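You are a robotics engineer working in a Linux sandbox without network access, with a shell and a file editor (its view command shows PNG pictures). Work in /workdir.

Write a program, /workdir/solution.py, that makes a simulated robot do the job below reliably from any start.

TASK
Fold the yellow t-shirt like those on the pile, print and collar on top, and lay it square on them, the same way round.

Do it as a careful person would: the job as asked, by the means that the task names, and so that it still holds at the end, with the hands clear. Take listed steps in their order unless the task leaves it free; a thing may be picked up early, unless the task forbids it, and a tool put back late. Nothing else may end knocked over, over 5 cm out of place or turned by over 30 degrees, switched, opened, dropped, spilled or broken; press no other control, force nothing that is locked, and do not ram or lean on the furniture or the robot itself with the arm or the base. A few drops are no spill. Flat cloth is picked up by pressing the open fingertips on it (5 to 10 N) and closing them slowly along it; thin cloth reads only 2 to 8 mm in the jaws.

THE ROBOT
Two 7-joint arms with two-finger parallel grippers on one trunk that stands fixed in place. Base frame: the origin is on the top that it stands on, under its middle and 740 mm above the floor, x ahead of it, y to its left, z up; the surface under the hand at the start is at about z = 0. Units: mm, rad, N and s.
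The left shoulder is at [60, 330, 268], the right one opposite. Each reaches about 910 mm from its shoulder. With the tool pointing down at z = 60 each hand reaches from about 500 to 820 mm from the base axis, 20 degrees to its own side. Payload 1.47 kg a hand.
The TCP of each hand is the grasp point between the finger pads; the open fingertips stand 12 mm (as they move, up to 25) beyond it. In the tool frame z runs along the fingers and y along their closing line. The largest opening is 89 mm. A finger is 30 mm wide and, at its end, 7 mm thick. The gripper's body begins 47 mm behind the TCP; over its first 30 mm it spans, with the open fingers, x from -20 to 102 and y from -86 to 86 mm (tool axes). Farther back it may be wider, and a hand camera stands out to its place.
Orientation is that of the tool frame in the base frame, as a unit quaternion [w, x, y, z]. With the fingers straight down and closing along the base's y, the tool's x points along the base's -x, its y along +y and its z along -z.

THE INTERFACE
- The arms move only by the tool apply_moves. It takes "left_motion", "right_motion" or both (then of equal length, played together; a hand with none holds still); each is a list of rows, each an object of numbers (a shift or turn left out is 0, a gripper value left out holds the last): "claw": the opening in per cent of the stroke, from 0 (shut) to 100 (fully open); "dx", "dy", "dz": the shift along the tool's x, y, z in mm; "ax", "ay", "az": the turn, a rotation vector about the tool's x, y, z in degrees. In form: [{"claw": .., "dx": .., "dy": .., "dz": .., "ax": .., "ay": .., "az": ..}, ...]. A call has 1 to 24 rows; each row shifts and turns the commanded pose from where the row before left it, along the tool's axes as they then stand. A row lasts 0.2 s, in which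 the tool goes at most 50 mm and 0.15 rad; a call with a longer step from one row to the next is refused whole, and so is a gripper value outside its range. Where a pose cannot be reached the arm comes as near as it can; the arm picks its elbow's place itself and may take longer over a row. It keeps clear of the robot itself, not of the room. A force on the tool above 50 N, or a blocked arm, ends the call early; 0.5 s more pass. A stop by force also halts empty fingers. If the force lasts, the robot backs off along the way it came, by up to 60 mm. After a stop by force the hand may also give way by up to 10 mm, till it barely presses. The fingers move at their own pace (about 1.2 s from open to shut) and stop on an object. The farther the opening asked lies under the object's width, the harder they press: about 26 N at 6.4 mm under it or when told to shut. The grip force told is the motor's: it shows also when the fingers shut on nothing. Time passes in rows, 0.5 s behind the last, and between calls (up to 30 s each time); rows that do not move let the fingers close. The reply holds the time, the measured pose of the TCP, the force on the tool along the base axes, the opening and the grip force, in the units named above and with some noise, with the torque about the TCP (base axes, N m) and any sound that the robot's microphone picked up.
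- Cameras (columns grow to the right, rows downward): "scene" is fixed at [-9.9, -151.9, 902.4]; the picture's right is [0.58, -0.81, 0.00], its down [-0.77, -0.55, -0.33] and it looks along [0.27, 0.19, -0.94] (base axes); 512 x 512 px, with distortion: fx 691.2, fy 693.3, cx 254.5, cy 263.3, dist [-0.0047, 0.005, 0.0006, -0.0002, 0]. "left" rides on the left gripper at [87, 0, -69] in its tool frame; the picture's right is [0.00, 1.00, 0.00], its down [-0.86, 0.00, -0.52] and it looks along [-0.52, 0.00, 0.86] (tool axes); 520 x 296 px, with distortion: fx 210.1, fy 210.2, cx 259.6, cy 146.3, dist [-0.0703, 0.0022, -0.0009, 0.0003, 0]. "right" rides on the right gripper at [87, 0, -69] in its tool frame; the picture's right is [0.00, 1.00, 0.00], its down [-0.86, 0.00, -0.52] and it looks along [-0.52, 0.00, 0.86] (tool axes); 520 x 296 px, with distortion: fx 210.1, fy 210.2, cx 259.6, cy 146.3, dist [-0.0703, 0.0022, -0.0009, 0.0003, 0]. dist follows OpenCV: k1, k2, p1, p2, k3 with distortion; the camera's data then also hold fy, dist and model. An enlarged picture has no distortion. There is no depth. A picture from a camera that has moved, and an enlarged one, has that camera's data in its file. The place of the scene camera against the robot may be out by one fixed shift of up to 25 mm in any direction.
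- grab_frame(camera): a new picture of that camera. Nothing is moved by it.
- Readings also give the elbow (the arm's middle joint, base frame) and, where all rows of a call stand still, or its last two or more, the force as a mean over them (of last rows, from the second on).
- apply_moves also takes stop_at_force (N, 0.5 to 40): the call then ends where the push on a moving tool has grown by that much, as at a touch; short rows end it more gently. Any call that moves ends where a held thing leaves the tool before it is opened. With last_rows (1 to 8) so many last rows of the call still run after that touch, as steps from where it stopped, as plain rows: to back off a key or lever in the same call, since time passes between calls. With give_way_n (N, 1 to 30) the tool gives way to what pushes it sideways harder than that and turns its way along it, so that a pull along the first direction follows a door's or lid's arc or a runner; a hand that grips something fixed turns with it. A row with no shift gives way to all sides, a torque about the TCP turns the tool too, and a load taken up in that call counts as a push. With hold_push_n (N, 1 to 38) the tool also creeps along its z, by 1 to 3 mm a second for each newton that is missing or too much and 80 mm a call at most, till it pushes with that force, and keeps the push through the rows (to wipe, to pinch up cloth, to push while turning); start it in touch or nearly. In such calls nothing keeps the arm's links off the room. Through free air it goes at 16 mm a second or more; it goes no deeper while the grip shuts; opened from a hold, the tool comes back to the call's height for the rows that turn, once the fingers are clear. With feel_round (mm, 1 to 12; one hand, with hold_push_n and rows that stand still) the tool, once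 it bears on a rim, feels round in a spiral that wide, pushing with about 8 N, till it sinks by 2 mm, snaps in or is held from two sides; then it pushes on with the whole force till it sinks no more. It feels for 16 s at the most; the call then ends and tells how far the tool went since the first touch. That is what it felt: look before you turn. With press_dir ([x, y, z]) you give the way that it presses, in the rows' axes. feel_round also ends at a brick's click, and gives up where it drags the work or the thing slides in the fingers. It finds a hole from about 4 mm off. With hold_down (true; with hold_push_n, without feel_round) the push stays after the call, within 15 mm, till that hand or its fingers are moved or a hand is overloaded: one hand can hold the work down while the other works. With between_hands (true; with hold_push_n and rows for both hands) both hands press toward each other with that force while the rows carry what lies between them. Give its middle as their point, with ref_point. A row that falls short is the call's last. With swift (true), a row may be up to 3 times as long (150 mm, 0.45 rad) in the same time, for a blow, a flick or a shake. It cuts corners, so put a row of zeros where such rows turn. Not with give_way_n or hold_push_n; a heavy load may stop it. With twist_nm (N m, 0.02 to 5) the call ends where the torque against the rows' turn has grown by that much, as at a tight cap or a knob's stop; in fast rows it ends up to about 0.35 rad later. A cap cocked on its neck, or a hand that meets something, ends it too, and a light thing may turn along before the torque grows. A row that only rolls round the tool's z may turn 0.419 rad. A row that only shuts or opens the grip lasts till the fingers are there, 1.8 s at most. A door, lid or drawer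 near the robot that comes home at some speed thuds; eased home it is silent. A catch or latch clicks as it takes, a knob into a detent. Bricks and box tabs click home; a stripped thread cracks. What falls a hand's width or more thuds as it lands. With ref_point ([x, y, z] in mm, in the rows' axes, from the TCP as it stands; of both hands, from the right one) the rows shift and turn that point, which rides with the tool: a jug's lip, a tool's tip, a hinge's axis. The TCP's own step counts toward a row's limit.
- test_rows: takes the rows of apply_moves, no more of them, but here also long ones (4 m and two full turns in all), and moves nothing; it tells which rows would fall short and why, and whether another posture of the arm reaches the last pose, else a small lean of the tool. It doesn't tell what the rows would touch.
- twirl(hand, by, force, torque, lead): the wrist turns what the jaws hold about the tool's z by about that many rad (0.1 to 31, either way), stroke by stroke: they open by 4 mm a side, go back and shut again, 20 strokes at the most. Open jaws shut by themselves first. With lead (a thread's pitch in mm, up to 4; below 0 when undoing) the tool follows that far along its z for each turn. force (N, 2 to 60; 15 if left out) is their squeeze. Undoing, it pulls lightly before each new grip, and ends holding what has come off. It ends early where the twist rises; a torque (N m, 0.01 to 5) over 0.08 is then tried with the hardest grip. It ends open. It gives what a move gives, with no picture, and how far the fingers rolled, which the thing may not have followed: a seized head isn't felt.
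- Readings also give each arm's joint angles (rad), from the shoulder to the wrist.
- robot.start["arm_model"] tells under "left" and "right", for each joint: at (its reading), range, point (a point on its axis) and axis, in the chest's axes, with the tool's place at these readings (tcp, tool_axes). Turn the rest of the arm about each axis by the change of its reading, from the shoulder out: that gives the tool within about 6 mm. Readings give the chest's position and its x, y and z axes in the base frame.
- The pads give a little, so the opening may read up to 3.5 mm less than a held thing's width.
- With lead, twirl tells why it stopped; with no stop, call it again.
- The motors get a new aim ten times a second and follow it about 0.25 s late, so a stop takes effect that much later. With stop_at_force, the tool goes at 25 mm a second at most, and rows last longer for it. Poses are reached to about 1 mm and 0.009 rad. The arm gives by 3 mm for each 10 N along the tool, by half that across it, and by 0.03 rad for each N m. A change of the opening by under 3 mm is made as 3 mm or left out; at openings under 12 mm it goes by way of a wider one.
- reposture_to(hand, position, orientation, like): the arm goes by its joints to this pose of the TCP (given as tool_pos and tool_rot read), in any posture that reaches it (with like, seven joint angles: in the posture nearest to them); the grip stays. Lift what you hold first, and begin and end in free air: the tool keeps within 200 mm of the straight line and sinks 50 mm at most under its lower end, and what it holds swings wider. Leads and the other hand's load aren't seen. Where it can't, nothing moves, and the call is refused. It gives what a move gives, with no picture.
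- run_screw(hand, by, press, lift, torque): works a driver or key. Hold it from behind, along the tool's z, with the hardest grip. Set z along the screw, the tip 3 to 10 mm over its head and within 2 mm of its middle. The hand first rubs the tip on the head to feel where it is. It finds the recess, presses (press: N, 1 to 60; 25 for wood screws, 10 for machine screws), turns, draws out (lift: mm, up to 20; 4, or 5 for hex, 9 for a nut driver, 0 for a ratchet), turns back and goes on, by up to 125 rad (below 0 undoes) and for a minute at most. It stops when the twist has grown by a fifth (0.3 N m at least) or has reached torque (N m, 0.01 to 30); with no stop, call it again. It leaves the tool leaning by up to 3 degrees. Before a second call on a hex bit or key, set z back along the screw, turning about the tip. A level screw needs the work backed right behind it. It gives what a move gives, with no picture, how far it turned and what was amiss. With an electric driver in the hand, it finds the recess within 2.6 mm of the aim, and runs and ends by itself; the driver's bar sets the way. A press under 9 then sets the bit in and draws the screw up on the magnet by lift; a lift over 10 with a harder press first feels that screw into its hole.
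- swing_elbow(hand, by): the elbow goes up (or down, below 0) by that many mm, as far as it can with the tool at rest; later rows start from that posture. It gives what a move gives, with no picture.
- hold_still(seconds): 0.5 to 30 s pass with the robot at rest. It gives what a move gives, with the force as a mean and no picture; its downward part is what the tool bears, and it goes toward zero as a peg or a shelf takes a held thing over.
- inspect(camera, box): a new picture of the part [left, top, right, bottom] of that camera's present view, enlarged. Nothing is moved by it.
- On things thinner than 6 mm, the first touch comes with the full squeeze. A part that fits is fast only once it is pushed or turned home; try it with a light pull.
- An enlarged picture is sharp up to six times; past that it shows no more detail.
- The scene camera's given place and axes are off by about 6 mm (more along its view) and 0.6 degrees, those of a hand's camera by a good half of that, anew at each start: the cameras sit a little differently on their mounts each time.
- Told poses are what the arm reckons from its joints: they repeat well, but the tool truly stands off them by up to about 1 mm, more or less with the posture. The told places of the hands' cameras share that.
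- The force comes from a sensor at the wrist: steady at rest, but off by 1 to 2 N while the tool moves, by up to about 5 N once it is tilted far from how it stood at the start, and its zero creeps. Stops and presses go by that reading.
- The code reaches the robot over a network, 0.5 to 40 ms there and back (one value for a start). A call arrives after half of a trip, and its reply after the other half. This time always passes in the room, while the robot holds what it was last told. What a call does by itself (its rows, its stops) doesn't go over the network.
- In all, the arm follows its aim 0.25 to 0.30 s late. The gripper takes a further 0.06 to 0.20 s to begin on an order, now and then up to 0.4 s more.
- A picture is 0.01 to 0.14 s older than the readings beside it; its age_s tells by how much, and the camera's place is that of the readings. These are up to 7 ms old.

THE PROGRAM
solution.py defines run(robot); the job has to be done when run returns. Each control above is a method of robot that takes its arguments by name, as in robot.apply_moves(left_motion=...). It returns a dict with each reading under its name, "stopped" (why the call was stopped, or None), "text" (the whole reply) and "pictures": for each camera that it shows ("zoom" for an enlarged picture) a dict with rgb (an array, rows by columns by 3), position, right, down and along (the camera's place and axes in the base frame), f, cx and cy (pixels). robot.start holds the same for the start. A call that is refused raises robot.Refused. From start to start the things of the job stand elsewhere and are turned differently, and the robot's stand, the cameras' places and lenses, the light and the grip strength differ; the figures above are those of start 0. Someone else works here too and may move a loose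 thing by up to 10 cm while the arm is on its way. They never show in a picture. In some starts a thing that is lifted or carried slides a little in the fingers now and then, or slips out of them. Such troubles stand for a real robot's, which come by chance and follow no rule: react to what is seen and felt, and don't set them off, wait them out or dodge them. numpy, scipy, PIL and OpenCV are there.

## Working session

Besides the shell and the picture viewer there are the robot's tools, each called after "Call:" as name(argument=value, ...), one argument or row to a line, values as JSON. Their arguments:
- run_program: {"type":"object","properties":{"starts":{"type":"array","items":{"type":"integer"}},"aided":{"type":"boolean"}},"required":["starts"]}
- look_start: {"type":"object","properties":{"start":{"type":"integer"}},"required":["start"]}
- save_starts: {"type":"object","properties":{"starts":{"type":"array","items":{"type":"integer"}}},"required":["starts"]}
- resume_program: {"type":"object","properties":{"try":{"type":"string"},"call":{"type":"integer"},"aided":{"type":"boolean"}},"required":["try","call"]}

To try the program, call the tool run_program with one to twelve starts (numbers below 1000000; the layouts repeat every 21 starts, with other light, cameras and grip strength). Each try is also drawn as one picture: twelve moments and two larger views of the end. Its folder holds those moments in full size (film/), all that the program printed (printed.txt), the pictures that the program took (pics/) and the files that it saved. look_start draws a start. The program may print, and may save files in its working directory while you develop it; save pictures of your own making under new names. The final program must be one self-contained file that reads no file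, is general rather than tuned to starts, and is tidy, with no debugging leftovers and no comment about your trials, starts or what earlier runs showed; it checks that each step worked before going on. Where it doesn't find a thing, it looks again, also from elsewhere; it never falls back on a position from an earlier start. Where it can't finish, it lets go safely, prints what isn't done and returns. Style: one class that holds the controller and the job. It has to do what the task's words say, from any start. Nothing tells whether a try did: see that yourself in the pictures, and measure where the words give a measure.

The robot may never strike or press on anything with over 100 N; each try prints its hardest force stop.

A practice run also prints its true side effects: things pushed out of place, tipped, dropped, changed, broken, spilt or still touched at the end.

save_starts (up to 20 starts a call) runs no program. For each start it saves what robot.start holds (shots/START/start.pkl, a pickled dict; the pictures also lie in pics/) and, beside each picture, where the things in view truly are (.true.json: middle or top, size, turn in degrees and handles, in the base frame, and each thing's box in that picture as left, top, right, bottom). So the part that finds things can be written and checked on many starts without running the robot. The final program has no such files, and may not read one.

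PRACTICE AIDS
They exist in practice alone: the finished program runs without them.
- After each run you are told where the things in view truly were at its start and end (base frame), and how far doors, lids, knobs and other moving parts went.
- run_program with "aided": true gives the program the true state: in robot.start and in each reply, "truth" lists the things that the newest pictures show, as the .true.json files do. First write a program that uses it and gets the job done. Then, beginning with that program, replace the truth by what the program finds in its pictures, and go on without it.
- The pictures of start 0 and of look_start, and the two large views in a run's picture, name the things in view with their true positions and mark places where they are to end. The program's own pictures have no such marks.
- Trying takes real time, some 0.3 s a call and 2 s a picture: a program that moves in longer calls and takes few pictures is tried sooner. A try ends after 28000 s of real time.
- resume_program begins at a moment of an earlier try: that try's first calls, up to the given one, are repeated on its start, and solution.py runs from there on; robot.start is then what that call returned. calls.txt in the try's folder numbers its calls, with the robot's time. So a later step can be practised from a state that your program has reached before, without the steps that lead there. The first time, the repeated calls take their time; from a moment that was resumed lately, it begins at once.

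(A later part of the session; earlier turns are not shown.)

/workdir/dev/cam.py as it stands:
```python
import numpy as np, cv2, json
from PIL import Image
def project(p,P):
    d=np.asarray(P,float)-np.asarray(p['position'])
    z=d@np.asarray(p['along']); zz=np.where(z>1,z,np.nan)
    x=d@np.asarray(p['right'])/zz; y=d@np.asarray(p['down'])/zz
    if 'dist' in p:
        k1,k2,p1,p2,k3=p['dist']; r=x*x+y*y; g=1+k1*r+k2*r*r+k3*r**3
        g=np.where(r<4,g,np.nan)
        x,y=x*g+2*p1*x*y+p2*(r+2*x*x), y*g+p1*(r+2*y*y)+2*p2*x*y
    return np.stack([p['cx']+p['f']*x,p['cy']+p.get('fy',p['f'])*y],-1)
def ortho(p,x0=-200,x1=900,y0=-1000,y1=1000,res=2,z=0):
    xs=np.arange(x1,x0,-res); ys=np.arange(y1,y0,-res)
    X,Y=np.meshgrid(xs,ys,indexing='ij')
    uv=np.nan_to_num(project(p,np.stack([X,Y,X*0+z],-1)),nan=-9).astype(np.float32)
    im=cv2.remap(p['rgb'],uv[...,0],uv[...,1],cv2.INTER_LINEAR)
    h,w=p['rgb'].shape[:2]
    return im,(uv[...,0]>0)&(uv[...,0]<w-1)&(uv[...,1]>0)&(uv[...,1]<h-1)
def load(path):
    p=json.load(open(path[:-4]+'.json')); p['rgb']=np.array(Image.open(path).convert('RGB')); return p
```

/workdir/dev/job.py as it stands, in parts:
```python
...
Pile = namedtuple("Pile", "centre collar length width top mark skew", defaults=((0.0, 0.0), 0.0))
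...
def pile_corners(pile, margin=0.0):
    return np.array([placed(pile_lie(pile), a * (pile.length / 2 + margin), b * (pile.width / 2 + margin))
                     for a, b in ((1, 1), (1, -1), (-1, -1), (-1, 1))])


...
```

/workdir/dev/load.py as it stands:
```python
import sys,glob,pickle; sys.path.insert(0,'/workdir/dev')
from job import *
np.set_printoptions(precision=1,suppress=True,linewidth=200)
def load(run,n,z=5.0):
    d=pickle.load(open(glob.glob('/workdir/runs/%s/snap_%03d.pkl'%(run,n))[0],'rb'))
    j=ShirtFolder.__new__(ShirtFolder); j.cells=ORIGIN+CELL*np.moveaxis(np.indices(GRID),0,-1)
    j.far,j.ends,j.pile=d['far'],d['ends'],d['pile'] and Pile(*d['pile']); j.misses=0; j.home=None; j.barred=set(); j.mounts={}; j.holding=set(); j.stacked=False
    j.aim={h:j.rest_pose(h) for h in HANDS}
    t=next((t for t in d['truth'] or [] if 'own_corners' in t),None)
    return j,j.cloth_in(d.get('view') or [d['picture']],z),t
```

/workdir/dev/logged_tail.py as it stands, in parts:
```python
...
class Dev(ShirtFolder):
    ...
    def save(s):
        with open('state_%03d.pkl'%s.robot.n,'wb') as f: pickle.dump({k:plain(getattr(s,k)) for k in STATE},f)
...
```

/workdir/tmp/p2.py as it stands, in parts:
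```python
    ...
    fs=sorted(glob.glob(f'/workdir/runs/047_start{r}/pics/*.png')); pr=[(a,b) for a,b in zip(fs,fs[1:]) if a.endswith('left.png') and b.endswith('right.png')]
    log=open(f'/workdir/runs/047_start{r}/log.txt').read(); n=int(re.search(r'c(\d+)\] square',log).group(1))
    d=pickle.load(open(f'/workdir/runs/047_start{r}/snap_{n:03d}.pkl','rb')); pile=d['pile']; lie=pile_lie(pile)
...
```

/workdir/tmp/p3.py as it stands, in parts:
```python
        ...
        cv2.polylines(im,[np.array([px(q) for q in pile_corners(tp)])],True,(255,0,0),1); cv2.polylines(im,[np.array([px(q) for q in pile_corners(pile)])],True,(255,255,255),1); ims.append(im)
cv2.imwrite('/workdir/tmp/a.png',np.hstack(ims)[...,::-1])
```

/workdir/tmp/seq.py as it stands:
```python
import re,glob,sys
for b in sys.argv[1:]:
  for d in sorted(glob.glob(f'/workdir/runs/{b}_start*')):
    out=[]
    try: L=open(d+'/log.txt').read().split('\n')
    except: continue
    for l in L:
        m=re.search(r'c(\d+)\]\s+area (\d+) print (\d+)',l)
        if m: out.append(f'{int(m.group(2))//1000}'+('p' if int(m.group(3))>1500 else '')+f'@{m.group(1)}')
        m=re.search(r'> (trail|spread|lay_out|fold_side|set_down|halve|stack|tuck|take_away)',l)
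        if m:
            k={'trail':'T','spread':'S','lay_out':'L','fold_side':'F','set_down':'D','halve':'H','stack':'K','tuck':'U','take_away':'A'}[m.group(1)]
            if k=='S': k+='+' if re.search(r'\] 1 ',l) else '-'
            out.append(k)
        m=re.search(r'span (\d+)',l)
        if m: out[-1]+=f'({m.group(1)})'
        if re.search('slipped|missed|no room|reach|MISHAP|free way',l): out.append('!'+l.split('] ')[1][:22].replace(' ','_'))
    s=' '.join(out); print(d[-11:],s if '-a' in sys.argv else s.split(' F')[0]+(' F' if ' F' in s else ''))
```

```bash
cd /workdir; sed -i "s/if k=='S': k+='+' if re.search(r'\\\\\] 1 ',l) else '-'/if k=='S': k+='+' if 'True' in l else '-'/" tmp/seq.py; python tmp/seq.py 051 -a; for d in runs/051*; do tail -1 $d/log.txt; done
```

```text
51_start103 34@32 34@42 T 47@57 S-(476) 86@72 L 135p@91 L S-(301) 87p@107 L 125@126 L 120@142 S-(348) 90@157 L 129p@176 L T 55@191 S-(480) 72p@206 S-(480) 96p@221 L 135p@241 L S-(321) 85@256 L S-(258) 85@272 L 100p@291 T 61@306 S-(474) 68@321 S-(404) 42@336 T 59@352 T 61@368 S-(480) 60@383 S-(455) 54@398 T 44@411 T 55@425 S-(495) 81@440 S-(477) 99p@455 L 137@476 F 107@492 F 77@508 U 75@519 H K !MISHAP_the_shirt_does_ A D 53@580 T 40@594 T 46@610 S-(407) 66@625 L 110p@643 T 58@658 S-(463) 43@673 S-(347) !MISHAP_the_shirt_would
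51_start104 34@34 34@47 A D 20@63 A D 24@79 A D 21@94 A D 24@110 A D 26@126 A D !MISHAP_there_is_no_roo 25@142 A D 26@158 A D 27@174 A D 26@191 A D 26@208 A D 28@225 A D 25@240 A D !MISHAP_there_is_no_roo 24@255 A D 23@270 A D 27@285 A D 26@301 A D 27@316 A D 26@333 A D 28@348 A D !MISHAP_there_is_no_roo 28@364 A D 24@379 A D 27@397 A D 25@413 A D 26@428 A D 23@444 A D 26@461 A D !MISHAP_there_is_no_roo 26@477 A D 26@493 A D 26@509 A D 28@524 A D 25@540 A D 26@556 A D 25@571 A D !MISHAP_there_is_no_roo 27@588 A D 28@605 A D 27@620 A D 26@636 A D 30@652 A D 30@669 A D 32@684 A D !MISHAP_there_is_no_roo
051_start84 35@37 T 65@50 T 47p@64 S+(480) 74@79 L S-(480) 91p@94 T 51@107 S+(473) 78@122 S-(413) 106@137 L 133@157 F 109@173 F 75@189 H K !MISHAP_an_arm_has_no_r D 39p@242 T 37@257 T 57@270 S+(480) 96@285 S-(480) 120@300 L 142@318 F 110@334 F 75@350 H K !MISHAP_an_arm_has_no_r D 28@406 T 52@420 T 51@433 T 53@446 S+(421) 66@461 S-(376) 73@476 L 124p@497 L S-(413) 120p@513 L 139@532 F 109@548 F 75@564 H K !MISHAP_an_arm_has_no_r D
051_start85 34@34 A D 24@50 24@83 T 38@95 T 47@107 T 42@119 S+(406) 76p@134 S-(402) 105p@150 T 53@164 T 62p@176 S+(480) 58@191 S-(439) 102p@206 L 138@225 F 100@241 F 73@257 H K !MISHAP_the_shirt_does_ A D 47p@326 T 44p@338 S+(480) 81p@353 S-(404) 116p@368 L 134@384 F 99@400 F 75@416 U 69@427 H K !MISHAP_the_shirt_does_ A D 45p@494 T 52p@506 S+(487) 54p@521 S-(349) 75@536 T 50@550 S+(471) 41@565 S-(353) 69p@580 T 61@594 S+(480) 67p@609 S-(376) 75p@624 T 47@638 S+(480) 65p@654 S-(354) 92@670 T !MISHAP_the_shirt_would
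051_start86 34@32 T 62@46 T 61@59 S+(480) 99@74 S-(480) 114@89 L 134@106 F 105@122 F 77@138 H K !MISHAP_the_shirt_does_ A D 39@199 T 54@213 T 49@227 T 59p@239 S+(503) 100p@254 S-(473) 123p@269 L 139@288 F 104@304 F 73@320 H K !MISHAP_the_shirt_does_ A D 48p@379 T 42@396 T 59p@408 S+(480) 79@423 S-(436) 116@438 L 133@455 F 104@471 F 75@487 H K !MISHAP_the_shirt_does_ A D 47p@550 T 56@562 S+(477) 96@577 S-(480) 114@592 L 136@609 F 106@625 F 75@641 H K !MISHAP_the_shirt_does_
051_start89 34@32 34@45 34@55 T 63@68 T 58p@81 S+(458) 90@96 S-(428) 105@111 L S-(296) 97@127 L 101@145 S-(304) 97@160 L 126@180 T 49@193 T 63@206 S+(480) 82@221 S-(436) 127p@236 L 141@257 F 103@273 F 72@289 H K
051_start90 34@33 T 63@45 T 54@57 S+(480) 94@72 S-(471) 133@87 L 136@104 F 106@120 F 77@136 H K !MISHAP_the_shirt_does_ A D 53@205 T 44p@218 T 55p@232 S+(480) 87p@247 S-(428) 121p@262 L 132@281 F 105@297 F 75@313 H K
051_start92 35@32 35@42 T 47@55 T 51@68 S+(480) 81@83 S-(426) 128@98 L 139@116 F 108@132 F 77@148 H K
051_start93 34@32 T 57p@47 S+(458) 87p@62 S-(432) 117p@77 L 141@96 F 107@112 F 78@128 H K
051_start94 33@34 33@46 T 61@58 S+(480) 99@73 L 145@91 F 106@107 F 72@123 H K !MISHAP_the_shirt_does_ A D 44@185 T 53@197 S+(485) 88@212 S-(480) 119p@227 L 140@246 F 102@262 F 69@278 H K !MISHAP_the_shirt_does_ A D 33@345 T 53p@357 S+(463) 77p@372 S-(417) 118@388 L S-(268) 100@405 L 111@421 S-(412) 92@437 L 140p@456 L T 50p@470 S+(471) 106@485 L 138@501 F 109@517 F 79@533 H K !MISHAP_the_shirt_does_ A D 40@595 T 47@607 S+(443) 61@622 S-(363) 97p@637 T 47@651 T 61@664 S+(480) 80@679 S-(350) 107@694 L !MISHAP_the_shirt_would
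051_start97 35@32 T 50@47 S-(476) 99@62 L 138p@81 L S-(310) 109p@96 L 142@115 F 111@131 F 80@147 U 79@158 U 80@169 !MISHAP_the_sides_did_n 79@171 T 59@185 S-(480) 105@200 S-(480) 110@215 L 141p@233 L S-(385) 131p@248 L 141@267 F 104@283 F 72@299 H K
051_start99 34@32 T 49@46 S-(469) 72@61 S-(454) 75@76 L 140@101 F 105@117 F 73@133 H K !MISHAP_the_shirt_does_ A D 44@196 T 53@208 S-(480) 76@223 S-(393) 90@238 L 132@257 L 134@274 F 101@290 F 72@306 H !MISHAP_an_arm_has_no_f !MISHAP_an_arm_has_no_f !MISHAP_an_arm_has_no_f !MISHAP_an_arm_has_no_f !MISHAP_an_arm_has_no_f
[10244s t=1436 c693] END
[12242s t=1420 c697] END
[9304s t=1211 c610] END
[9899s t=1466 c699] END
[10061s t=1386 c686] END
[6925s t=726 c346] END
[7332s t=737 c369] END
[3735s t=398 c198] END
[4025s t=418 c210] END
[10000s t=1446 c720] END
[6861s t=757 c368] END
[6000s t=592 c334] END
```

```bash
cd /workdir; for d in runs/051*; do echo "== $d"; grep -E "MISHAP|slipped|missed|no room|reach|free way|fell short|stopped|packet \[|square|strip widths|refused" $d/log.txt | grep -v "span" | cut -c1-170; done
```

```text
== runs/051_start103
[8677s t=1068 c519] strip widths [-2.1  3.9] length 433.76323690937363 neck -6.53251725316953
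[8859s t=1104 c536] packet [-4.8  4.1] crooked -1.3784436363647783 print [49.7  5. ] neck 3.7501510116849524
[9195s t=1154 c559] square [ 1.8 -3.8  5.1 32.4] short [-9.9 13.4] print off [-28.   16.3]
[9195s t=1154 c559] MISHAP the shirt does not lie square on the pile
[10216s t=1416 c683] MISHAP the shirt would not lie flat
== runs/051_start104
[4031s t=275 c138] MISHAP there is no room to fold plans 0/0.00
[7421s t=507 c251] MISHAP there is no room to fold plans 0/0.00
[8785s t=728 c360] MISHAP there is no room to fold plans 0/0.00
[10069s t=952 c473] MISHAP there is no room to fold plans 0/0.00
[11161s t=1183 c584] MISHAP there is no room to fold plans 0/0.00
[12234s t=1417 c696] MISHAP there is no room to fold plans 0/0.00
== runs/051_start84
[3415s t=379 c189] strip widths [-3.2 -0.6] length 438.58858742692615 neck -4.358885820014905
[3683s t=410 c206] packet [-3.9  8.1] crooked -3.9688609586522006 print [50.7  9.7] neck 0.12302540142596285
[4122s t=444 c223] MISHAP an arm has no room
[6542s t=686 c350] strip widths [-8.8 -4.8] length 441.49216640109205 neck -3.6440312522966885
[6801s t=717 c367] packet [-4.6  3.9] crooked -3.943549030185824 print [56.8  2.5] neck -12.87900120102237
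[7221s t=752 c385] MISHAP an arm has no room
[8894s t=1120 c564] strip widths [-6.3 -2.3] length 440.1478286070979 neck -3.1762635190743076
[8970s t=1155 c581] packet [-4.8 12.3] crooked 0.32404892681305386 print [53.4  1.8] neck 9.061900494566345
[9208s t=1191 c600] MISHAP an arm has no room
== runs/051_start85
[4817s t=502 c257] strip widths [-11.  -3.] length 432.6142128661162 neck 1.589906567253884
[5094s t=540 c277] packet [4.5 3.2] crooked 0.5691196078719193 print [64.4 11.5] neck 11.924190581766265
[5752s t=607 c307] square [20.9 19.6 -0.2 -2.2] short [  2.4 -11. ] print off [-2.3 -0.2]
[5752s t=607 c307] MISHAP the shirt does not lie square on the pile
[7543s t=844 c427] strip widths [-23.8  -5.3] length 424.5350249092301 neck -9.345290479521285
[7673s t=881 c446] packet [ 6.6 -1.2] crooked -2.31798491456506 print [58.9  8.8] neck -2.4901169647269263
[7948s t=943 c475] square [38.2 20.7  0.2  2.4] short [-11.4   1. ] print off [-21.6  -8.4]
[7948s t=943 c475] MISHAP the shirt does not lie square on the pile
[9762s t=1401 c678] MISHAP the shirt would not lie flat
== runs/051_start86
[2366s t=250 c138] strip widths [-0.8  3.1] length 438.3603831536941 neck -5.7358565749934165
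[2609s t=284 c155] packet [-7.2  2.9] crooked -4.06176470899995 print [55.1  3.9] neck -3.0991414386234055
[3648s t=343 c180] square [-6.5 13.  27.  10.9] short [ 29.5 -24.3] print off [16.4  2.7]
[3648s t=343 c180] MISHAP the shirt does not lie square on the pile
[6389s t=623 c320] strip widths [-11.3  -6.9] length 436.70950221951546 neck -4.74803373065707
[6653s t=654 c337] packet [-5.7  1.3] crooked 1.9623862292671288 print [55.4  5.6] neck 11.51009991665563
[7356s t=712 c360] square [-6.6 -1.8 19.1 21.4] short [ 31.  -27.9] print off [18.2 14.3]
[7356s t=712 c360] MISHAP the shirt does not lie square on the pile
[8406s t=966 c487] strip widths [-2.8  2.1] length 431.00083004179896 neck -0.6088560862951944
[8487s t=1001 c504] packet [-4.8 -2.6] crooked 0.6057131289029574 print [60.5 -1.4] neck -6.093867874857054
[8855s t=1073 c531] square [-6.5  4.4 13.3  3.8] short [ 22.3 -22. ] print off [14.6  0.6]
[8855s t=1073 c531] MISHAP the shirt does not lie square on the pile
[9696s t=1282 c641] strip widths [-5.1 -3.1] length 433.9999999960163 neck -2.0351025808429455
[9811s t=1316 c658] packet [-12.4   1.1] crooked -2.571710310016047 print [55.9  4.2] neck -12.811156022563402
[10058s t=1383 c685] square [-6.8 17.   2.8 -3.2] short [ 19.2 -10.5] print off [  6.9 -12.4]
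[10058s t=1383 c685] MISHAP the shirt does not lie square on the pile
== runs/051_start89
[5647s t=603 c289] strip widths [-14.5 -10.5] length 437.90174135898155 neck 0.8892704370511346
[5953s t=638 c305] packet [-6.2 -2. ] crooked -0.16983165406511344 print [57.5 -3.6] neck 6.187949677555405
[6677s t=691 c331] square [ 3.7  0.2  7.7 13.1] short [ 17.6 -14.4] print off [6.5 0.4]
== runs/051_start90
[2181s t=241 c136] strip widths [-3.3  4.7] length 436.89504584695027 neck -7.323438114615211
[2408s t=274 c153] packet [-3.7  4.8] crooked -0.5404571658152627 print [51.9  1.4] neck -3.8751172603156263
[3580s t=347 c184] square [-5.9  4.7  8.8 -0.8] short [ 18.8 -16. ] print off [ 2.9 -0.8]
[3580s t=347 c184] MISHAP the shirt does not lie square on the pile
[6208s t=618 c313] strip widths [-7.3 -3.3] length 439.4868348753011 neck 1.2936895793637184
[6509s t=654 c330] packet [-3.7  5. ] crooked -2.5097271287269627 print [53.7 -0.4] neck 2.6549398736400995
[7115s t=704 c354] square [ 6.5  6.6 -2.5  3.6] short [ 5.8 -6. ] print off [-8.2 -2. ]
== runs/051_start92
[2427s t=291 c148] strip widths [-1.8  2.2] length 437.88187426191166 neck 5.652167162613942
[2668s t=318 c164] packet [-1.5  6.6] crooked -1.9081007168523076 print [56.4 -1.3] neck -1.0681053289486542
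[3352s t=371 c188] square [ 8.5 12.3 -0.2 12.9] short [10.2 -9.5] print off [-1. -1.]
== runs/051_start93
[2230s t=224 c128] strip widths [-0.8  9.2] length 433.3274433937796 neck 4.754966592682354
[2509s t=258 c145] packet [-2.1 11.1] crooked -5.214121716618277 print [65.2 16.8] neck 4.3463115328242665
[3306s t=354 c181] square [-0.7  8.4 -3.   4.4] short [ 6.2 -6.7] print off [3.2 9.7]
== runs/051_start94
[1697s t=224 c123] strip widths [-17.6  -9.6] length 441.18263000983416 neck 4.253012256199405
[2014s t=258 c141] packet [5.8 6.4] crooked 2.2646582738603693 print [68.2  1.9] neck 9.024516768369839
[2646s t=307 c165] square [48.6 -4.2 -3.3 27.6] short [-3.7 -5.8] print off [-3.7 18.5]
[2647s t=307 c165] MISHAP the shirt does not lie square on the pile
[4927s t=533 c278] strip widths [-20.7 -14.2] length 437.6406108091902 neck 0.086152421913539
[5177s t=567 c295] packet [-9.1 -5.4] crooked 2.1573152736923746 print [51.8 -1. ] neck 8.19191037412591
[5661s t=618 c319] square [-0.4 -1.4  8.3 47.2] short [ 17.  -10.2] print off [ 0.6 20.4]
[5661s t=618 c319] MISHAP the shirt does not lie square on the pile
[8380s t=1051 c533] strip widths [-0.2  3.4] length 445.63433223949545 neck -3.6819437350138635
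[8458s t=1085 c550] packet [ 0.8 14.8] crooked -4.873070306305436 print [63.9 -0.4] neck 6.347731447390952
[8809s t=1135 c575] square [-0.9  0.2 -3.8 20.2] short [ 2.9 -7.5] print off [-1.4  7.7]
[8809s t=1135 c575] MISHAP the shirt does not lie square on the pile
[9933s t=1417 c707] MISHAP the shirt would not lie flat
== runs/051_start97
[2809s t=320 c169] strip widths [-5.5 32.3] length 444.83760320057934 neck 27.784901757054513
[2809s t=320 c169] MISHAP the sides did not fold evenly
[5396s t=584 c299] strip widths [-17.3 -12.8] length 441.8628378528483 neck -0.44825831182420117
[5581s t=618 c316] packet [ -3.8 -10.1] crooked -1.9244000773471475 print [52.9  7.3] neck -1.172755366262777
[6338s t=717 c353] square [ 0.4 -0.4  4.8 -3.8] short [ 8.2 -5.8] print off [-5.9  0.3]
== runs/051_start99
[2130s t=227 c133] strip widths [-9.3 -4.8] length 438.2611616920307 neck 2.3435613823606296
[2427s t=261 c150] packet [-7.7  0.9] crooked -3.991648798162749 print [61.3 13.4] neck -12.03250481443855
[3279s t=321 c178] square [-0.2 28.4 22.8 -2.7] short [ 22.2 -16. ] print off [15.4  1.8]
[3280s t=321 c178] MISHAP the shirt does not lie square on the pile
[5889s t=576 c306] strip widths [-13.   -8.9] length 435.7945965485602 neck 1.957672877755794
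[5997s t=592 c319] MISHAP an arm has no free way
[5998s t=592 c322] MISHAP an arm has no free way
[5998s t=592 c325] MISHAP an arm has no free way
[5999s t=592 c328] MISHAP an arm has no free way
[6000s t=592 c331] MISHAP an arm has no free way
```

```bash
cd /workdir; cat > tmp/sq.py <<'EOF'
import sys,glob,pickle,re; sys.path.insert(0,'/workdir/dev')
from load import *
from cam import ortho
from PIL import Image
ims=[]
for d in sorted(glob.glob('/workdir/runs/%s_start*'%sys.argv[1])):
    L=open(d+'/log.txt').read()
    for n in re.findall(r'c(\d+)\] square',L):
        s=pickle.load(open(d+'/snap_%03d.pkl'%int(n),'rb')); p=Pile(*s['pile']); c=p.centre.round().astype(int)
        box=(c[0]-170,c[0]+170,c[1]-170,c[1]+170); res=1.05
        im=ortho(s['picture'],*box,res,p.top+20)[0].copy()
        pts=np.array([[(box[3]-q[1])/res,(box[1]-q[0])/res] for q in pile_corners(p)]).astype(np.int32)
        cv2.polylines(im,[pts],True,(255,0,0),1); cv2.line(im,tuple(pts[0]),tuple(pts[1]),(255,255,255),1)
        cv2.putText(im,d.split('_start')[1]+' c'+n,(4,14),0,.5,(255,255,255),1); ims.append(im)
cols=5
while len(ims)%cols: ims.append(ims[0]*0)
Image.fromarray(np.vstack([np.hstack(ims[i:i+cols]) for i in range(0,len(ims),cols)])).save('/workdir/tmp/a.png')
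EOF
python tmp/sq.py 051; grep -h "square" runs/050*/log.txt runs/04[789]*/log.txt | cut -c1-150
```

```text
[3166s t=371 c195] square [ 7.4  5.7 -3.   9.9] short [ 2.1 -9. ] print off [-0.8  5.2]
[2509s t=313 c168] square [ 2.2 -1.1  7.2  4.2] short [1.2 8.9] print off [-5.3  8. ]
[3029s t=330 c183] square [11.2 11.5 -0.1 -2.5] short [-5.7  2.7] print off [-5.2 -5.4]
[3223s t=355 c186] square [ 1.8  9.4 -1.5  7.7] short [ 4.7 -0.5] print off [-11.   -5.7]
[4031s t=410 c223] square [ 9.1 13.9 -3.9 -0.7] short [ 3.3 -7. ] print off [ -2.1 -11.5]
[2880s t=517 c261] square [ 5.3 21.  -1.3  2.9] print off [-15.9 -29.8]
[2880s t=517 c261] MISHAP the shirt does not lie square on the pile
[2934s t=527 c267] square [-4.5 15.4  5.2 -1.3] print off [ 2.1 -8. ]
[2222s t=386 c202] square [ 7.9 -0.9  0.4 -1.3] print off [-1.3  2.6]
[1587s t=312 c169] square [-7.1 -2.5 12.5  1.9] print off [5.3 5.4]
[2087s t=361 c188] square [ 5.1  1.7 15.  23.1] print off [5.9 8.2]
[2087s t=361 c188] MISHAP the shirt does not lie square on the pile
[1572s t=282 c169] square [-6.9  7.7 13.4  4.4] print off [1.7 3.4]
[1737s t=351 c191] square [-0.9 24.2 -1.4  4.3] print off [-8.6  0.4]
[1737s t=351 c191] MISHAP the shirt does not lie square on the pile
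[610s t=355 c187] square [ 6.8 -1.3  3.3  9.9] short [11.4 -7.1] print off [-1.4  0.7]
```

View /workdir/tmp/a.png

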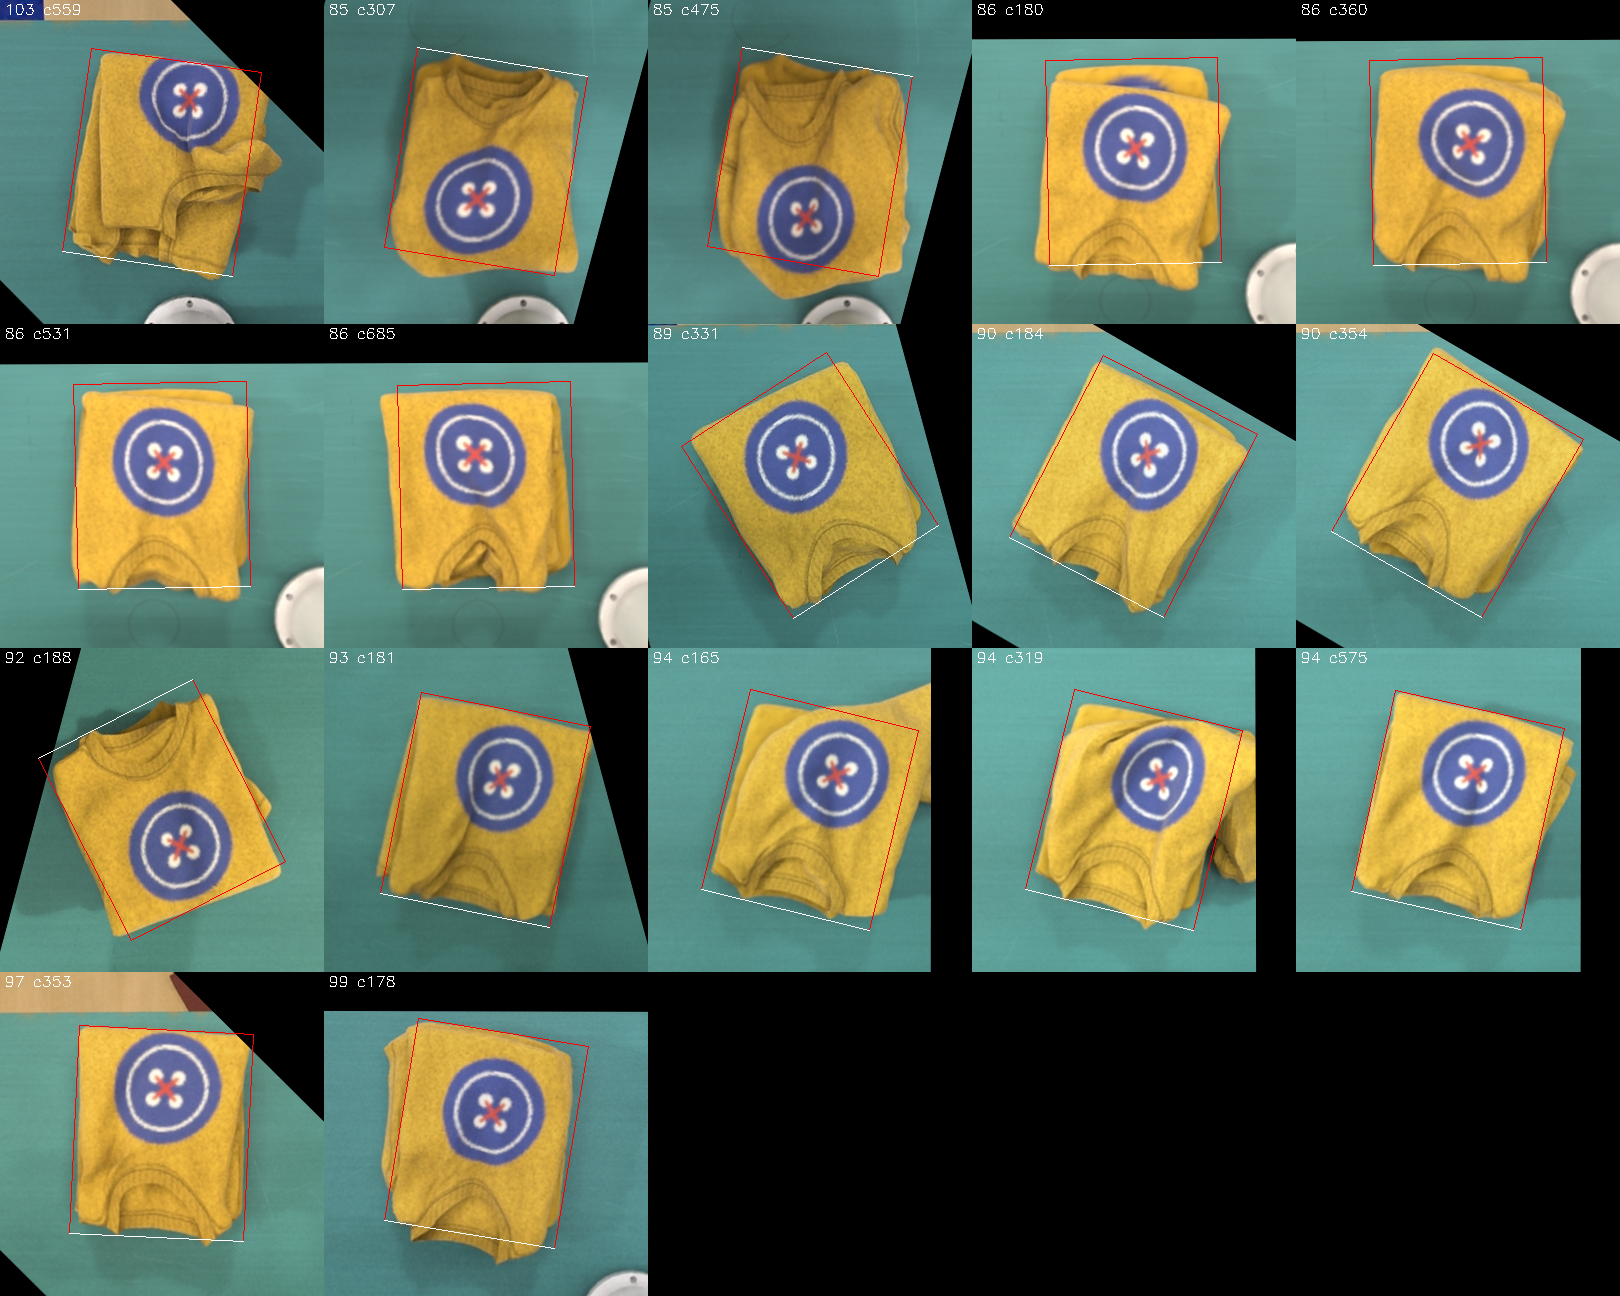

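```bash
cd /workdir; sed -n '/c206\] packet/,/c223\] > set_down/p' runs/051_start84/log.txt | cut -c1-260; grep -E " c2(1[0-9]|2[0-4])\]" runs/051_start84/moves.txt | cut -c1-330; echo; head -24 runs/051_start104/log.txt | cut -c1-240; tail -5 runs/051_start104/log.txt | cut -c1-240; echo; tail -16 runs/051_start99/log.txt | cut -c1-200;  grep -E " c3(09|1[0-9]|2[0-3])\]" runs/051_start99/moves.txt | cut -c1-330
```

```text
[3683s t=410 c206] packet [-3.9  8.1] crooked -3.9688609586522006 print [50.7  9.7] neck 0.12302540142596285
[3683s t=410 c206] picks 193.79570888909814 [-70.  64.] 212.79570888909814
[3683s t=410 c206] > bring_pile
[3683s t=410 c206] > check_pile
[3691s t=415 c209]   pile Pile(centre=array([ 260.2, -425.8]), collar=np.float64(-4.398712158203125), length=np.float64(214.13008659407905), width=np.float64(180.82008341022953), top=np.float64(60.89902864784283), mark=array([-38. ,   4.3]), skew=0.0) 684 [-90
[3692s t=415 c209] > stack plans 41/0.29 13/0.19
[3693s t=415 c209] > pinch 64 [ 0. -1.] 10.0 plans 41/0.29 41/0.29
[3785s t=431 c216]   grip [7.2, 6.8]
[4122s t=444 c223] MISHAP an arm has no room
[4122s t=444 c223] > set_down [[(array([ 390. , -257.5]), 540), (array([390. , -44.2]), 360), (array([390. , 169.2]), 180), (array([390. , 382.5]), 25)], [(array([390. , 382.5]), 540), (array([390. , 169.2]), 360), (array([390. , -44.2]), 180), (array([ 390. ,
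[3700s t=421 c210] reposture_to {'hand': 'right'} l:[400, 440, 261, 0, 0, 0] F[0.6, 0.2, -0.1] T[-0.03, 0.09, 0.01] o31.2 q3=-0.0 e[-7, 312, 557] r:[420, 0, 280, 24, 0, 0] F[-0.1, 0.3, 0.3] T[-0.04, -0.01, -0.01] o88.4 q3=0.1 e[107, -289, 559]  
[3702s t=422 c211] reposture_to {'hand': 'right'} l:[400, 440, 261, 0, 0, 0] F[0.6, 0.2, -0.1] T[-0.02, 0.08, 0.0] o31.2 q3=-0.0 e[-8, 312, 557] r:[491, 164, 110, 4, 0, 0] F[-0.2, 0.1, 0.1] T[-0.02, -0.03, 0.02] o88.4 q3=0.0 e[216, -153, 450]  
[3704s t=424 c212] reposture_to {'hand': 'left'} l:[320, 440, 280, 2, 0, 0] F[0.6, 0.1, -0.4] T[-0.01, 0.09, 0.01] o31.2 q3=0.0 e[-73, 273, 528] r:[490, 164, 110, 4, 0, 0] F[-0.1, 0.4, 0.3] T[-0.06, -0.01, 0.0] o88.4 q3=0.0 e[215, -154, 451]  
[3707s t=426 c213] reposture_to {'hand': 'left'} l:[241, 148, 110, 3, 0, 12] F[0.6, 0.3, 0.1] T[-0.03, 0.1, 0.02] o31.2 q3=0.0 e[4, 392, 554] r:[491, 163, 110, 4, 0, 0] F[0.0, 0.3, 0.3] T[-0.05, 0.01, 0.0] o88.4 q3=0.0 e[215, -154, 451]  
[3709s t=427 c214] apply_moves {'left_motion': 1, 'right_motion': 1} l:[241, 148, 110, 4, 0, 12] F[0.7, 0.3, 0.0] T[-0.04, 0.1, 0.02] o57.2 q3=0.0 e[4, 392, 554] r:[491, 163, 110, 4, 0, 0] F[-0.1, 0.5, 0.4] T[-0.07, -0.02, -0.01] o56.4 q3=0.0 e[215, -154, 451]  
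[3718s t=428 c215] apply_moves {'left_motion': 4, 'right_motion': 4} l:[300, 152, 15, 4, 0, -8] F[0.8, 0.7, -0.1] T[-0.1, 0.12, -0.02] o57.2 q3=-0.4 e[70, 348, 565] r:[433, 160, 18, 4, 12, -10] F[-0.4, 0.5, 0.7] T[-0.05, -0.08, 0.03] o56.4 q3=0.0 e[233, -118, 386]  
[3785s t=431 c216] apply_moves {'left_motion': 9, 'right_motion': 9, 'hold_push_n': 7.0} l:[303, 122, 8, 4, 0, -8] F[0.0, 2.4, 6.2] T[-0.07, 0.16, -0.01] o7.2 q3=-0.3 e[86, 321, 564] r:[433, 129, 11, 4, 12, -16] F[0.3, 1.3, 3.4] T[-0.03, 0.12, 0.02] o6.8 q3=0.0 e[230, -117, 387]  
[3847s t=433 c217] apply_moves {'left_motion': 4, 'right_motion': 4} l:[300, 112, 91, 3, 0, 0] F[1.1, 0.2, -0.1] T[-0.03, 0.08, 0.01] o6.4 q3=-0.2 e[42, 366, 563] r:[436, 120, 92, 4, 12, 0] F[-0.4, 0.4, 0.1] T[-0.11, 0.01, 0.03] o6.4 q3=0.1 e[213, -179, 473]  
[3990s t=439 c218] apply_moves {'left_motion': 24, 'right_motion': 24} l:[206, -144, 288, -49, 1, 0] F[0.8, 0.1, -0.2] T[-0.03, 0.08, 0.04] o6.4 q3=0.2 e[83, 264, 557] r:[296, -243, 291, -49, 24, -4] F[0.3, 0.5, -0.4] T[-0.05, 0.03, 0.03] o6.0 q3=-0.2 e[-38, -371, 546]  
[4047s t=441 c219] apply_moves {'left_motion': 8, 'right_motion': 8} l:[171, -258, 287, -75, 0, -12] F[0.6, -0.1, -0.3] T[-0.01, 0.07, 0.03] o6.0 q3=0.2 e[121, 167, 510] r:[210, -388, 291, -74, 24, -24] F[0.1, 0.4, -0.4] T[-0.03, -0.01, 0.03] o6.0 q3=-0.4 e[-61, -357, 539]  
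[4076s t=442 c220] reposture_to {'hand': 'right'} l:[171, -257, 287, -75, 0, -12] F[0.8, -0.1, -0.3] T[-0.02, 0.07, 0.03] o6.0 q3=0.2 e[121, 168, 510] r:[210, -388, 288, -75, 24, -24] F[0.2, 0.5, 0.0] T[-0.04, -0.02, 0.04] o6.0 q3=0.0 e[-36, -286, 546]  
[4101s t=443 c221] apply_moves {'left_motion': 2, 'right_motion': 2} l:[164, -284, 288, -81, -6, -19] F[0.8, -0.1, -0.5] T[0.01, 0.07, 0.02] o6.0 q3=0.3 e[131, 168, 508] r:[190, -416, 288, -80, 21, -17] F[0.3, 0.4, -0.1] T[-0.06, 0.02, 0.04] o6.0 q3=-0.1 e[-67, -266, 530]  
[4122s t=444 c223] apply_moves {'left_motion': 1, 'right_motion': 1} l:[162, -298, 288, -84, -10, -22] F[0.9, -0.6, -0.3] T[0.09, 0.06, -0.01] o6.0 q3=0.3 e[137, 165, 504] r:[180, -431, 288, -83, 19, -14] F[0.2, 0.5, -0.1] T[-0.08, 0.02, 0.03] o6.0 q3=-0.1 e[-79, -255, 520]  
[4162s t=446 c224] apply_moves {'left_motion': 3} l:[162, -298, 287, -84, -10, -22] F[0.9, 0.0, -0.2] T[0.01, 0.14, -0.02] o35.2 q3=0.3 e[137, 165, 504] r:[180, -431, 288, -83, 19, -14] F[0.2, 0.5, -0.5] T[-0.09, 0.02, 0.03] o6.0 q3=-0.1 e[-79, -255, 520]  

[3s t=1 c1] > find_pile
[55s t=31 c26] calibrated left 5 [306.4  97.1  59.    0.3   2.2  -5.6] [-1.5 -1.8 -0.8] [4.4]
[59s t=32 c29]   pile Pile(centre=array([268.3,  86.3]), collar=np.float64(-164.21924591064453), length=np.float64(217.22719158876083), width=np.float64(182.91646920192522), top=np.float64(58.96142984457624), mark=array([-40.4,   0.5]), ske
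[59s t=32 c29] > see_shirt
[71s t=40 c34]   area 34256 print 0
[74s t=40 c34] > shove 6 ('left', array([295.7, -10.3,  -5.9, 285.8,  12. ,   0. ]), array([ 0, -1])) plans 28/0.12 7/0.00
[104s t=57 c39] > check_pile
[109s t=60 c42]   pile Pile(centre=array([237.5, 206.1]), collar=np.float64(-165.96375560760498), length=np.float64(217.22719158876083), width=np.float64(182.91646920192522), top=np.float64(58.96142984457624), mark=array([-40.4,   0.5]), sk
[109s t=60 c42] > see_shirt
[119s t=67 c47]   area 34284 print 0
[120s t=67 c47] > take_away [array([ 340., -238.])] 0.0 [[(array([360. , 536.1]), 520), (array([360. , 536.1]), 70)]]
[120s t=67 c47] > pinch 50 plans 0/0.00
[268s t=81 c52]   grip [4.3]
[268s t=81 c52] > set_down [[(array([360. , 536.1]), 520), (array([360. , 536.1]), 70)]]
[622s t=98 c59] > see_shirt plans 1/0.00
[644s t=101 c63]   area 20236 print 44
[647s t=101 c63] > take_away [array([361., 550.])] 0.0 [[(array([ 360. , -123.9]), 520), (array([ 360. , -123.9]), 70)]]
[647s t=101 c63] > pinch 50 plans 0/0.00
[818s t=114 c68]   grip [9.3]
[818s t=114 c68] > set_down [[(array([ 360. , -123.9]), 520), (array([ 360. , -123.9]), 70)]]
[1429s t=135 c75] > see_shirt plans 0/0.00
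[1446s t=139 c79]   area 24516 print 0
[1449s t=139 c79] > take_away [array([ 339., -126.])] 0.0 [[(array([360. , 536.1]), 520), (array([360. , 536.1]), 70)]]
[1449s t=139 c79] > pinch 50 plans 0/0.00
[12082s t=1399 c688]   grip [8.4]
[12082s t=1399 c688] > set_down [[(array([360. , 536.1]), 520), (array([360. , 536.1]), 70)]]
[12234s t=1417 c696] MISHAP there is no room to fold plans 0/0.00
[12234s t=1417 c696] > return_pile
[12242s t=1420 c697] END

[5889s t=576 c306] strip [88. 87. 86. 86. 86. 85. 85. 85. 83. 84. 86. 87.] [85. 84. 86. 86. 86. 86. 86. 86. 84. 84. 82. 79.]
[5889s t=576 c306] strip widths [-13.   -8.9] length 435.7945965485602 neck 1.957672877755794
[5895s t=578 c309] > halve Lie(origin=array([ 291.9, -222.3]), axis=array([-0.1,  1. ]))
[5895s t=578 c309] halve [418.5 407.7] [-60.9  63.1]
[5896s t=578 c309] > pinch 46 [ 0. -1.] 5.0 plans 26/0.05 45/0.48 42/0.48
[5997s t=592 c319] MISHAP an arm has no free way
[5997s t=592 c319] > see_shirt
[5998s t=592 c322] MISHAP an arm has no free way
[5998s t=592 c322] > see_shirt
[5998s t=592 c325] MISHAP an arm has no free way
[5998s t=592 c325] > see_shirt
[5999s t=592 c328] MISHAP an arm has no free way
[5999s t=592 c328] > see_shirt
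[6000s t=592 c331] MISHAP an arm has no free way
[6000s t=592 c331] > return_pile
[6000s t=592 c334] END
[5900s t=582 c310] reposture_to {'hand': 'left'} l:[368, 213, 110, 6, 0, 0] F[0.3, -0.3, -0.4] T[0.06, 0.04, 0.02] o88.7 q3=0.0 e[15, 346, 562] r:[401, -440, 260, 0, 0, 0] F[0.8, 0.0, -0.2] T[0.03, 0.12, 0.0] o30.8 q3=-0.0 e[-6, -310, 558]  
[5904s t=584 c311] reposture_to {'hand': 'right'} l:[367, 213, 110, 6, 0, 0] F[0.3, -0.2, 0.0] T[0.04, 0.04, 0.02] o88.7 q3=0.0 e[14, 346, 562] r:[122, 164, 110, -174, 0, -12] F[0.8, -0.2, 0.2] T[0.04, 0.11, 0.03] o30.8 q3=0.0 e[71, -254, 556]  
[5906s t=586 c312] apply_moves {'left_motion': 1, 'right_motion': 1} l:[368, 213, 110, 6, 0, 0] F[0.2, -0.3, -0.2] T[0.06, 0.02, 0.02] o41.2 q3=0.0 e[14, 346, 562] r:[123, 164, 110, -174, 0, -12] F[0.6, 0.0, 0.1] T[0.01, 0.09, 0.02] o40.9 q3=0.0 e[71, -254, 556]  
[5914s t=588 c313] apply_moves {'left_motion': 5, 'right_motion': 5} l:[306, 200, 11, 6, 0, -7] F[0.1, -0.4, -0.3] T[0.08, 0.01, 0.01] o41.2 q3=-0.1 e[48, 340, 565] r:[186, 177, 15, -174, 12, 7] F[1.0, -0.3, -0.3] T[0.07, 0.14, 0.0] o40.9 q3=-0.1 e[76, -146, 501]  
[5949s t=590 c314] apply_moves {'left_motion': 7, 'right_motion': 7, 'hold_push_n': 7.0} l:[310, 189, 5, 7, 0, -8] F[-0.3, -1.0, 2.8] T[0.03, 0.05, 0.02] o4.0 q3=-0.1 e[64, 332, 566] r:[189, 165, 6, -174, 12, 15] F[0.6, 0.0, 1.0] T[0.04, 0.08, -0.02] o4.4 q3=-0.1 e[77, -126, 484] stopped in row 7 (right hand): the arm was blocke
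[5982s t=591 c315] apply_moves {'left_motion': 3, 'right_motion': 3} l:[309, 189, 5, 7, 0, -8] F[1.0, -0.6, 2.5] T[0.06, 0.05, 0.0] o35.9 q3=-0.1 e[63, 333, 566] r:[189, 165, 7, -174, 12, 15] F[1.7, -0.7, 2.5] T[0.09, 0.09, -0.02] o35.5 q3=-0.1 e[77, -126, 484]  ['stops so far: 1']
[5996s t=592 c316] apply_moves {'left_motion': 2, 'right_motion': 2} l:[309, 190, 83, 7, 0, -8] F[-0.1, -0.2, -0.3] T[0.04, -0.01, 0.01] o35.9 q3=-0.0 e[-30, 374, 549] r:[189, 164, 85, -173, 12, 15] F[0.7, 0.1, -0.1] T[0.0, 0.09, -0.03] o35.5 q3=-0.1 e[76, -158, 510]  ['stops so far: 1']
```

```bash
cd /workdir; for r in 86 94 85 103 99 90 89 92 93 97; do echo == $r; grep -A3 -E "> stack" runs/051_start$r/log.txt | grep -vE "^--" | cut -c1-130 | tr '\n' ' ' | sed 's/\[[0-9]*s t=[0-9]* /[/g; s/> stack/\n stack/g'; echo; grep picks runs/051_start$r/log.txt | cut -c1-100; done; for r in 050_start72 050_start73 050_start75 050_start80 050_start81; do grep -A2 -E "> stack" runs/$r/log.txt | cut -c1-130 | tr '\n' ' '; echo; done
```

```text
== 86
[c158] 
 stack plans 70/0.59 7/0.00 101/1.30 81/1.30 [c158] > pinch 64 [-0.  1.] 10.0 plans 115/1.37 70/0.59 115/1.37 70/0.59 [c164]   grip [9.3, 8.1] [c180] square [-6.5 13.  27.  10.9] short [ 29.5 -24.3] print off [16.4  2.7] [c340] 
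 stack plans 67/0.50 8/0.02 98/1.07 76/1.07 [c340] > pinch 64 [-0.  1.] 10.0 plans 111/1.33 67/0.50 111/1.33 67/0.50 [c345]   grip [5.3, 8.4] [c360] square [-6.6 -1.8 19.1 21.4] short [ 31.  -27.9] print off [18.2 14.3] [c507] 
 stack plans 102/1.21 102/1.21 89/1.13 75/1.13 [c507] > pinch 64 [0. 1.] 10.0 plans 83/0.85 58/0.59 83/0.85 58/0.59 [c513]   grip [6.8, 9.3] [c531] square [-6.5  4.4 13.3  3.8] short [ 22.3 -22. ] print off [14.6  0.6] [c661] 
 stack plans 97/1.06 97/1.06 88/1.04 73/1.04 [c661] > pinch 64 [-0.  1.] 10.0 plans 86/0.89 63/0.80 57/0.22 57/0.22 [c666]   grip [7.1, 5.6] [c685] square [-6.8 17.   2.8 -3.2] short [ 19.2 -10.5] print off [  6.9 -12.4] 
[2609s t=284 c155] picks 189.07431655583255 [-69.4  64.6] 209.98736406025637
[6653s t=654 c337] picks 187.9812559266715 [-64.1  67.1] 212.03269487208522
[8487s t=1001 c504] picks 187.3364702434342 [-66.8  67.2] 214.82479498278207
[9811s t=1316 c658] picks 182.03087458687165 [-69.2  64.8] 206.3707108742523
== 94
[c144] 
 stack plans 31/0.08 7/0.00 [c144] > pinch 64 [-0.  1.] 10.0 plans 31/0.08 31/0.08 [c149]   grip [3.6, 6.0] [c165] square [48.6 -4.2 -3.3 27.6] short [-3.7 -5.8] print off [-3.7 18.5] [c298] 
 stack plans 41/0.07 17/0.04 [c298] > pinch 64 [-0.  1.] 10.0 plans 41/0.07 41/0.07 [c303]   grip [4.0, 4.4] [c319] square [-0.4 -1.4  8.3 47.2] short [ 17.  -10.2] print off [ 0.6 20.4] [c553] 
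 stack plans 29/0.06 7/0.03 [c553] > pinch 64 [-0.  1.] 10.0 plans 29/0.06 29/0.06 [c558]   grip [8.0, 6.8] [c575] square [-0.9  0.2 -3.8 20.2] short [ 2.9 -7.5] print off [-1.4  7.7] 
[2014s t=258 c141] picks 200.16173004692718 [-65.4  68.6] 225.39596022224384
[5177s t=567 c295] picks 190.14493039068776 [-60.   62.4] 209.14493039068776
[8458s t=1085 c550] picks 194.5831165307658 [-68.8  65.2] 220.56126496878966
== 85
[c282] 
 stack plans 56/0.54 56/0.54 19/0.20 [c282] > pinch 64 [-0.  1.] 10.0 plans 56/0.54 56/0.54 56/0.54 56/0.54 [c289]   grip [4.4, 7.5] [c307] square [20.9 19.6 -0.2 -2.2] short [  2.4 -11. ] print off [-2.3 -0.2] [c451] 
 stack plans 47/0.26 47/0.26 19/0.26 19/0.26 [c451] > pinch 64 [-0.  1.] 10.0 plans 47/0.26 47/0.26 47/0.26 47/0.26 [c458]   grip [3.1, 8.2] [c475] square [38.2 20.7  0.2  2.4] short [-11.4   1. ] print off [-21.6  -8.4] 
[5094s t=540 c277] picks 190.22507807425748 [-65.   66.9] 221.11969741276795
[7673s t=881 c446] picks 191.805963188764 [-68.1  65.9] 222.81996535772282
== 103
[c539] 
 stack plans 42/0.34 16/0.34 [c539] > pinch 64 [0. 1.] 10.0 plans 42/0.34 42/0.34 [c544]   grip [7.9, 7.3] [c559] square [ 1.8 -3.8  5.1 32.4] short [-9.9 13.4] print off [-28.   16.3] 
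[8859s t=1104 c536] picks 192.8426048483163 [-66.9  67.1] 211.8426048483163
== 99
[c153] 
 stack plans 73/0.52 73/0.52 33/0.52 33/0.52 [c153] > pinch 64 [-0.  1.] 10.0 plans 73/0.52 73/0.52 73/0.52 73/0.52 [c158]   grip [8.0, 4.8] [c178] square [-0.2 28.4 22.8 -2.7] short [ 22.2 -16. ] print off [15.4  1.8] 
[2427s t=261 c150] picks 188.48279981289176 [-65.9  63.1] 208.8692627430129
== 90
[c163] 
 stack plans 40/0.10 7/0.00 [c163] > pinch 64 [0. 1.] 10.0 plans 40/0.10 40/0.10 [c168]   grip [8.5, 8.5] [c184] square [-5.9  4.7  8.8 -0.8] short [ 18.8 -16. ] print off [ 2.9 -0.8] [c333] 
 stack plans 42/0.05 7/0.00 [c333] > pinch 64 [-0.  1.] 10.0 plans 42/0.05 42/0.05 [c338]   grip [6.4, 6.4] [c354] square [ 6.5  6.6 -2.5  3.6] short [ 5.8 -6. ] print off [-8.2 -2. ] 
[2408s t=274 c153] picks 193.8663888985125 [-67.3  66.7] 212.8663888985125
[6509s t=654 c330] picks 184.21955259889467 [-67.4  66.6] 215.74757949197073
== 89
[c308] 
 stack plans 42/0.04 8/0.01 [c308] > pinch 64 [-0.  1.] 10.0 plans 42/0.04 42/0.04 [c313]   grip [7.6, 7.2] [c331] square [ 3.7  0.2  7.7 13.1] short [ 17.6 -14.4] print off [6.5 0.4] 
[5953s t=638 c305] picks 186.1316257650574 [-65.7  63.1] 213.3075327488353
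== 92
[c167] 
 stack plans 38/0.37 28/0.37 [c167] > pinch 64 [ 0. -1.] 10.0 plans 38/0.37 38/0.37 [c173]   grip [7.6, 5.5] [c188] square [ 8.5 12.3 -0.2 12.9] short [10.2 -9.5] print off [-1. -1.] 
[2668s t=318 c164] picks 195.696800850001 [-67.4  66.6] 214.7134314774949
== 93
[c162] 
 stack plans 27/0.03 7/0.00 [c162] > pinch 64 [-0.  1.] 10.0 plans 27/0.03 27/0.03 [c167]   grip [6.9, 8.5] [c181] square [-0.7  8.4 -3.   4.4] short [ 6.2 -6.7] print off [3.2 9.7] 
[2509s t=258 c145] picks 184.64814912050915 [-70.1  63.9] 215.98383276169514
== 97
[c333] 
 stack plans 26/0.08 9/0.04 [c333] > pinch 64 [-0.  1.] 10.0 plans 26/0.08 26/0.08 [c338]   grip [6.1, 7.1] [c353] square [ 0.4 -0.4  4.8 -3.8] short [ 8.2 -5.8] print off [-5.9  0.3] 
[5581s t=618 c316] picks 196.13444513446234 [-63.5  62. ] 215.30874524127398
[2438s t=322 c171] > stack plans 30/0.05 6/0.01 [2439s t=322 c171] > pinch 64 [-0.  1.] 10.0 plans 30/0.05 [2514s t=337 c176]   grip [8.0, 7.7] 
[1839s t=265 c142] > stack plans 28/0.06 6/0.00 [1840s t=265 c142] > pinch 64 [-0.  1.] 10.0 plans 28/0.06 [1923s t=279 c147]   grip [7.1, 6.5] 
[2215s t=277 c152] > stack plans 30/0.22 12/0.22 [2216s t=277 c152] > pinch 64 [-0. -1.] 10.0 plans 30/0.22 [2300s t=291 c158]   grip [6.0, 6.4] 
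[2428s t=304 c159] > stack plans 31/0.07 7/0.00 [2429s t=304 c159] > pinch 64 [0. 1.] 10.0 plans 31/0.07 [2510s t=320 c164]   grip [7.2, 7.2] 
[3593s t=367 c197] > stack plans 28/0.04 7/0.01 [3593s t=367 c197] > pinch 64 [0. 1.] 10.0 plans 28/0.04 [3657s t=380 c202]   grip [8.0, 5.2] 
```

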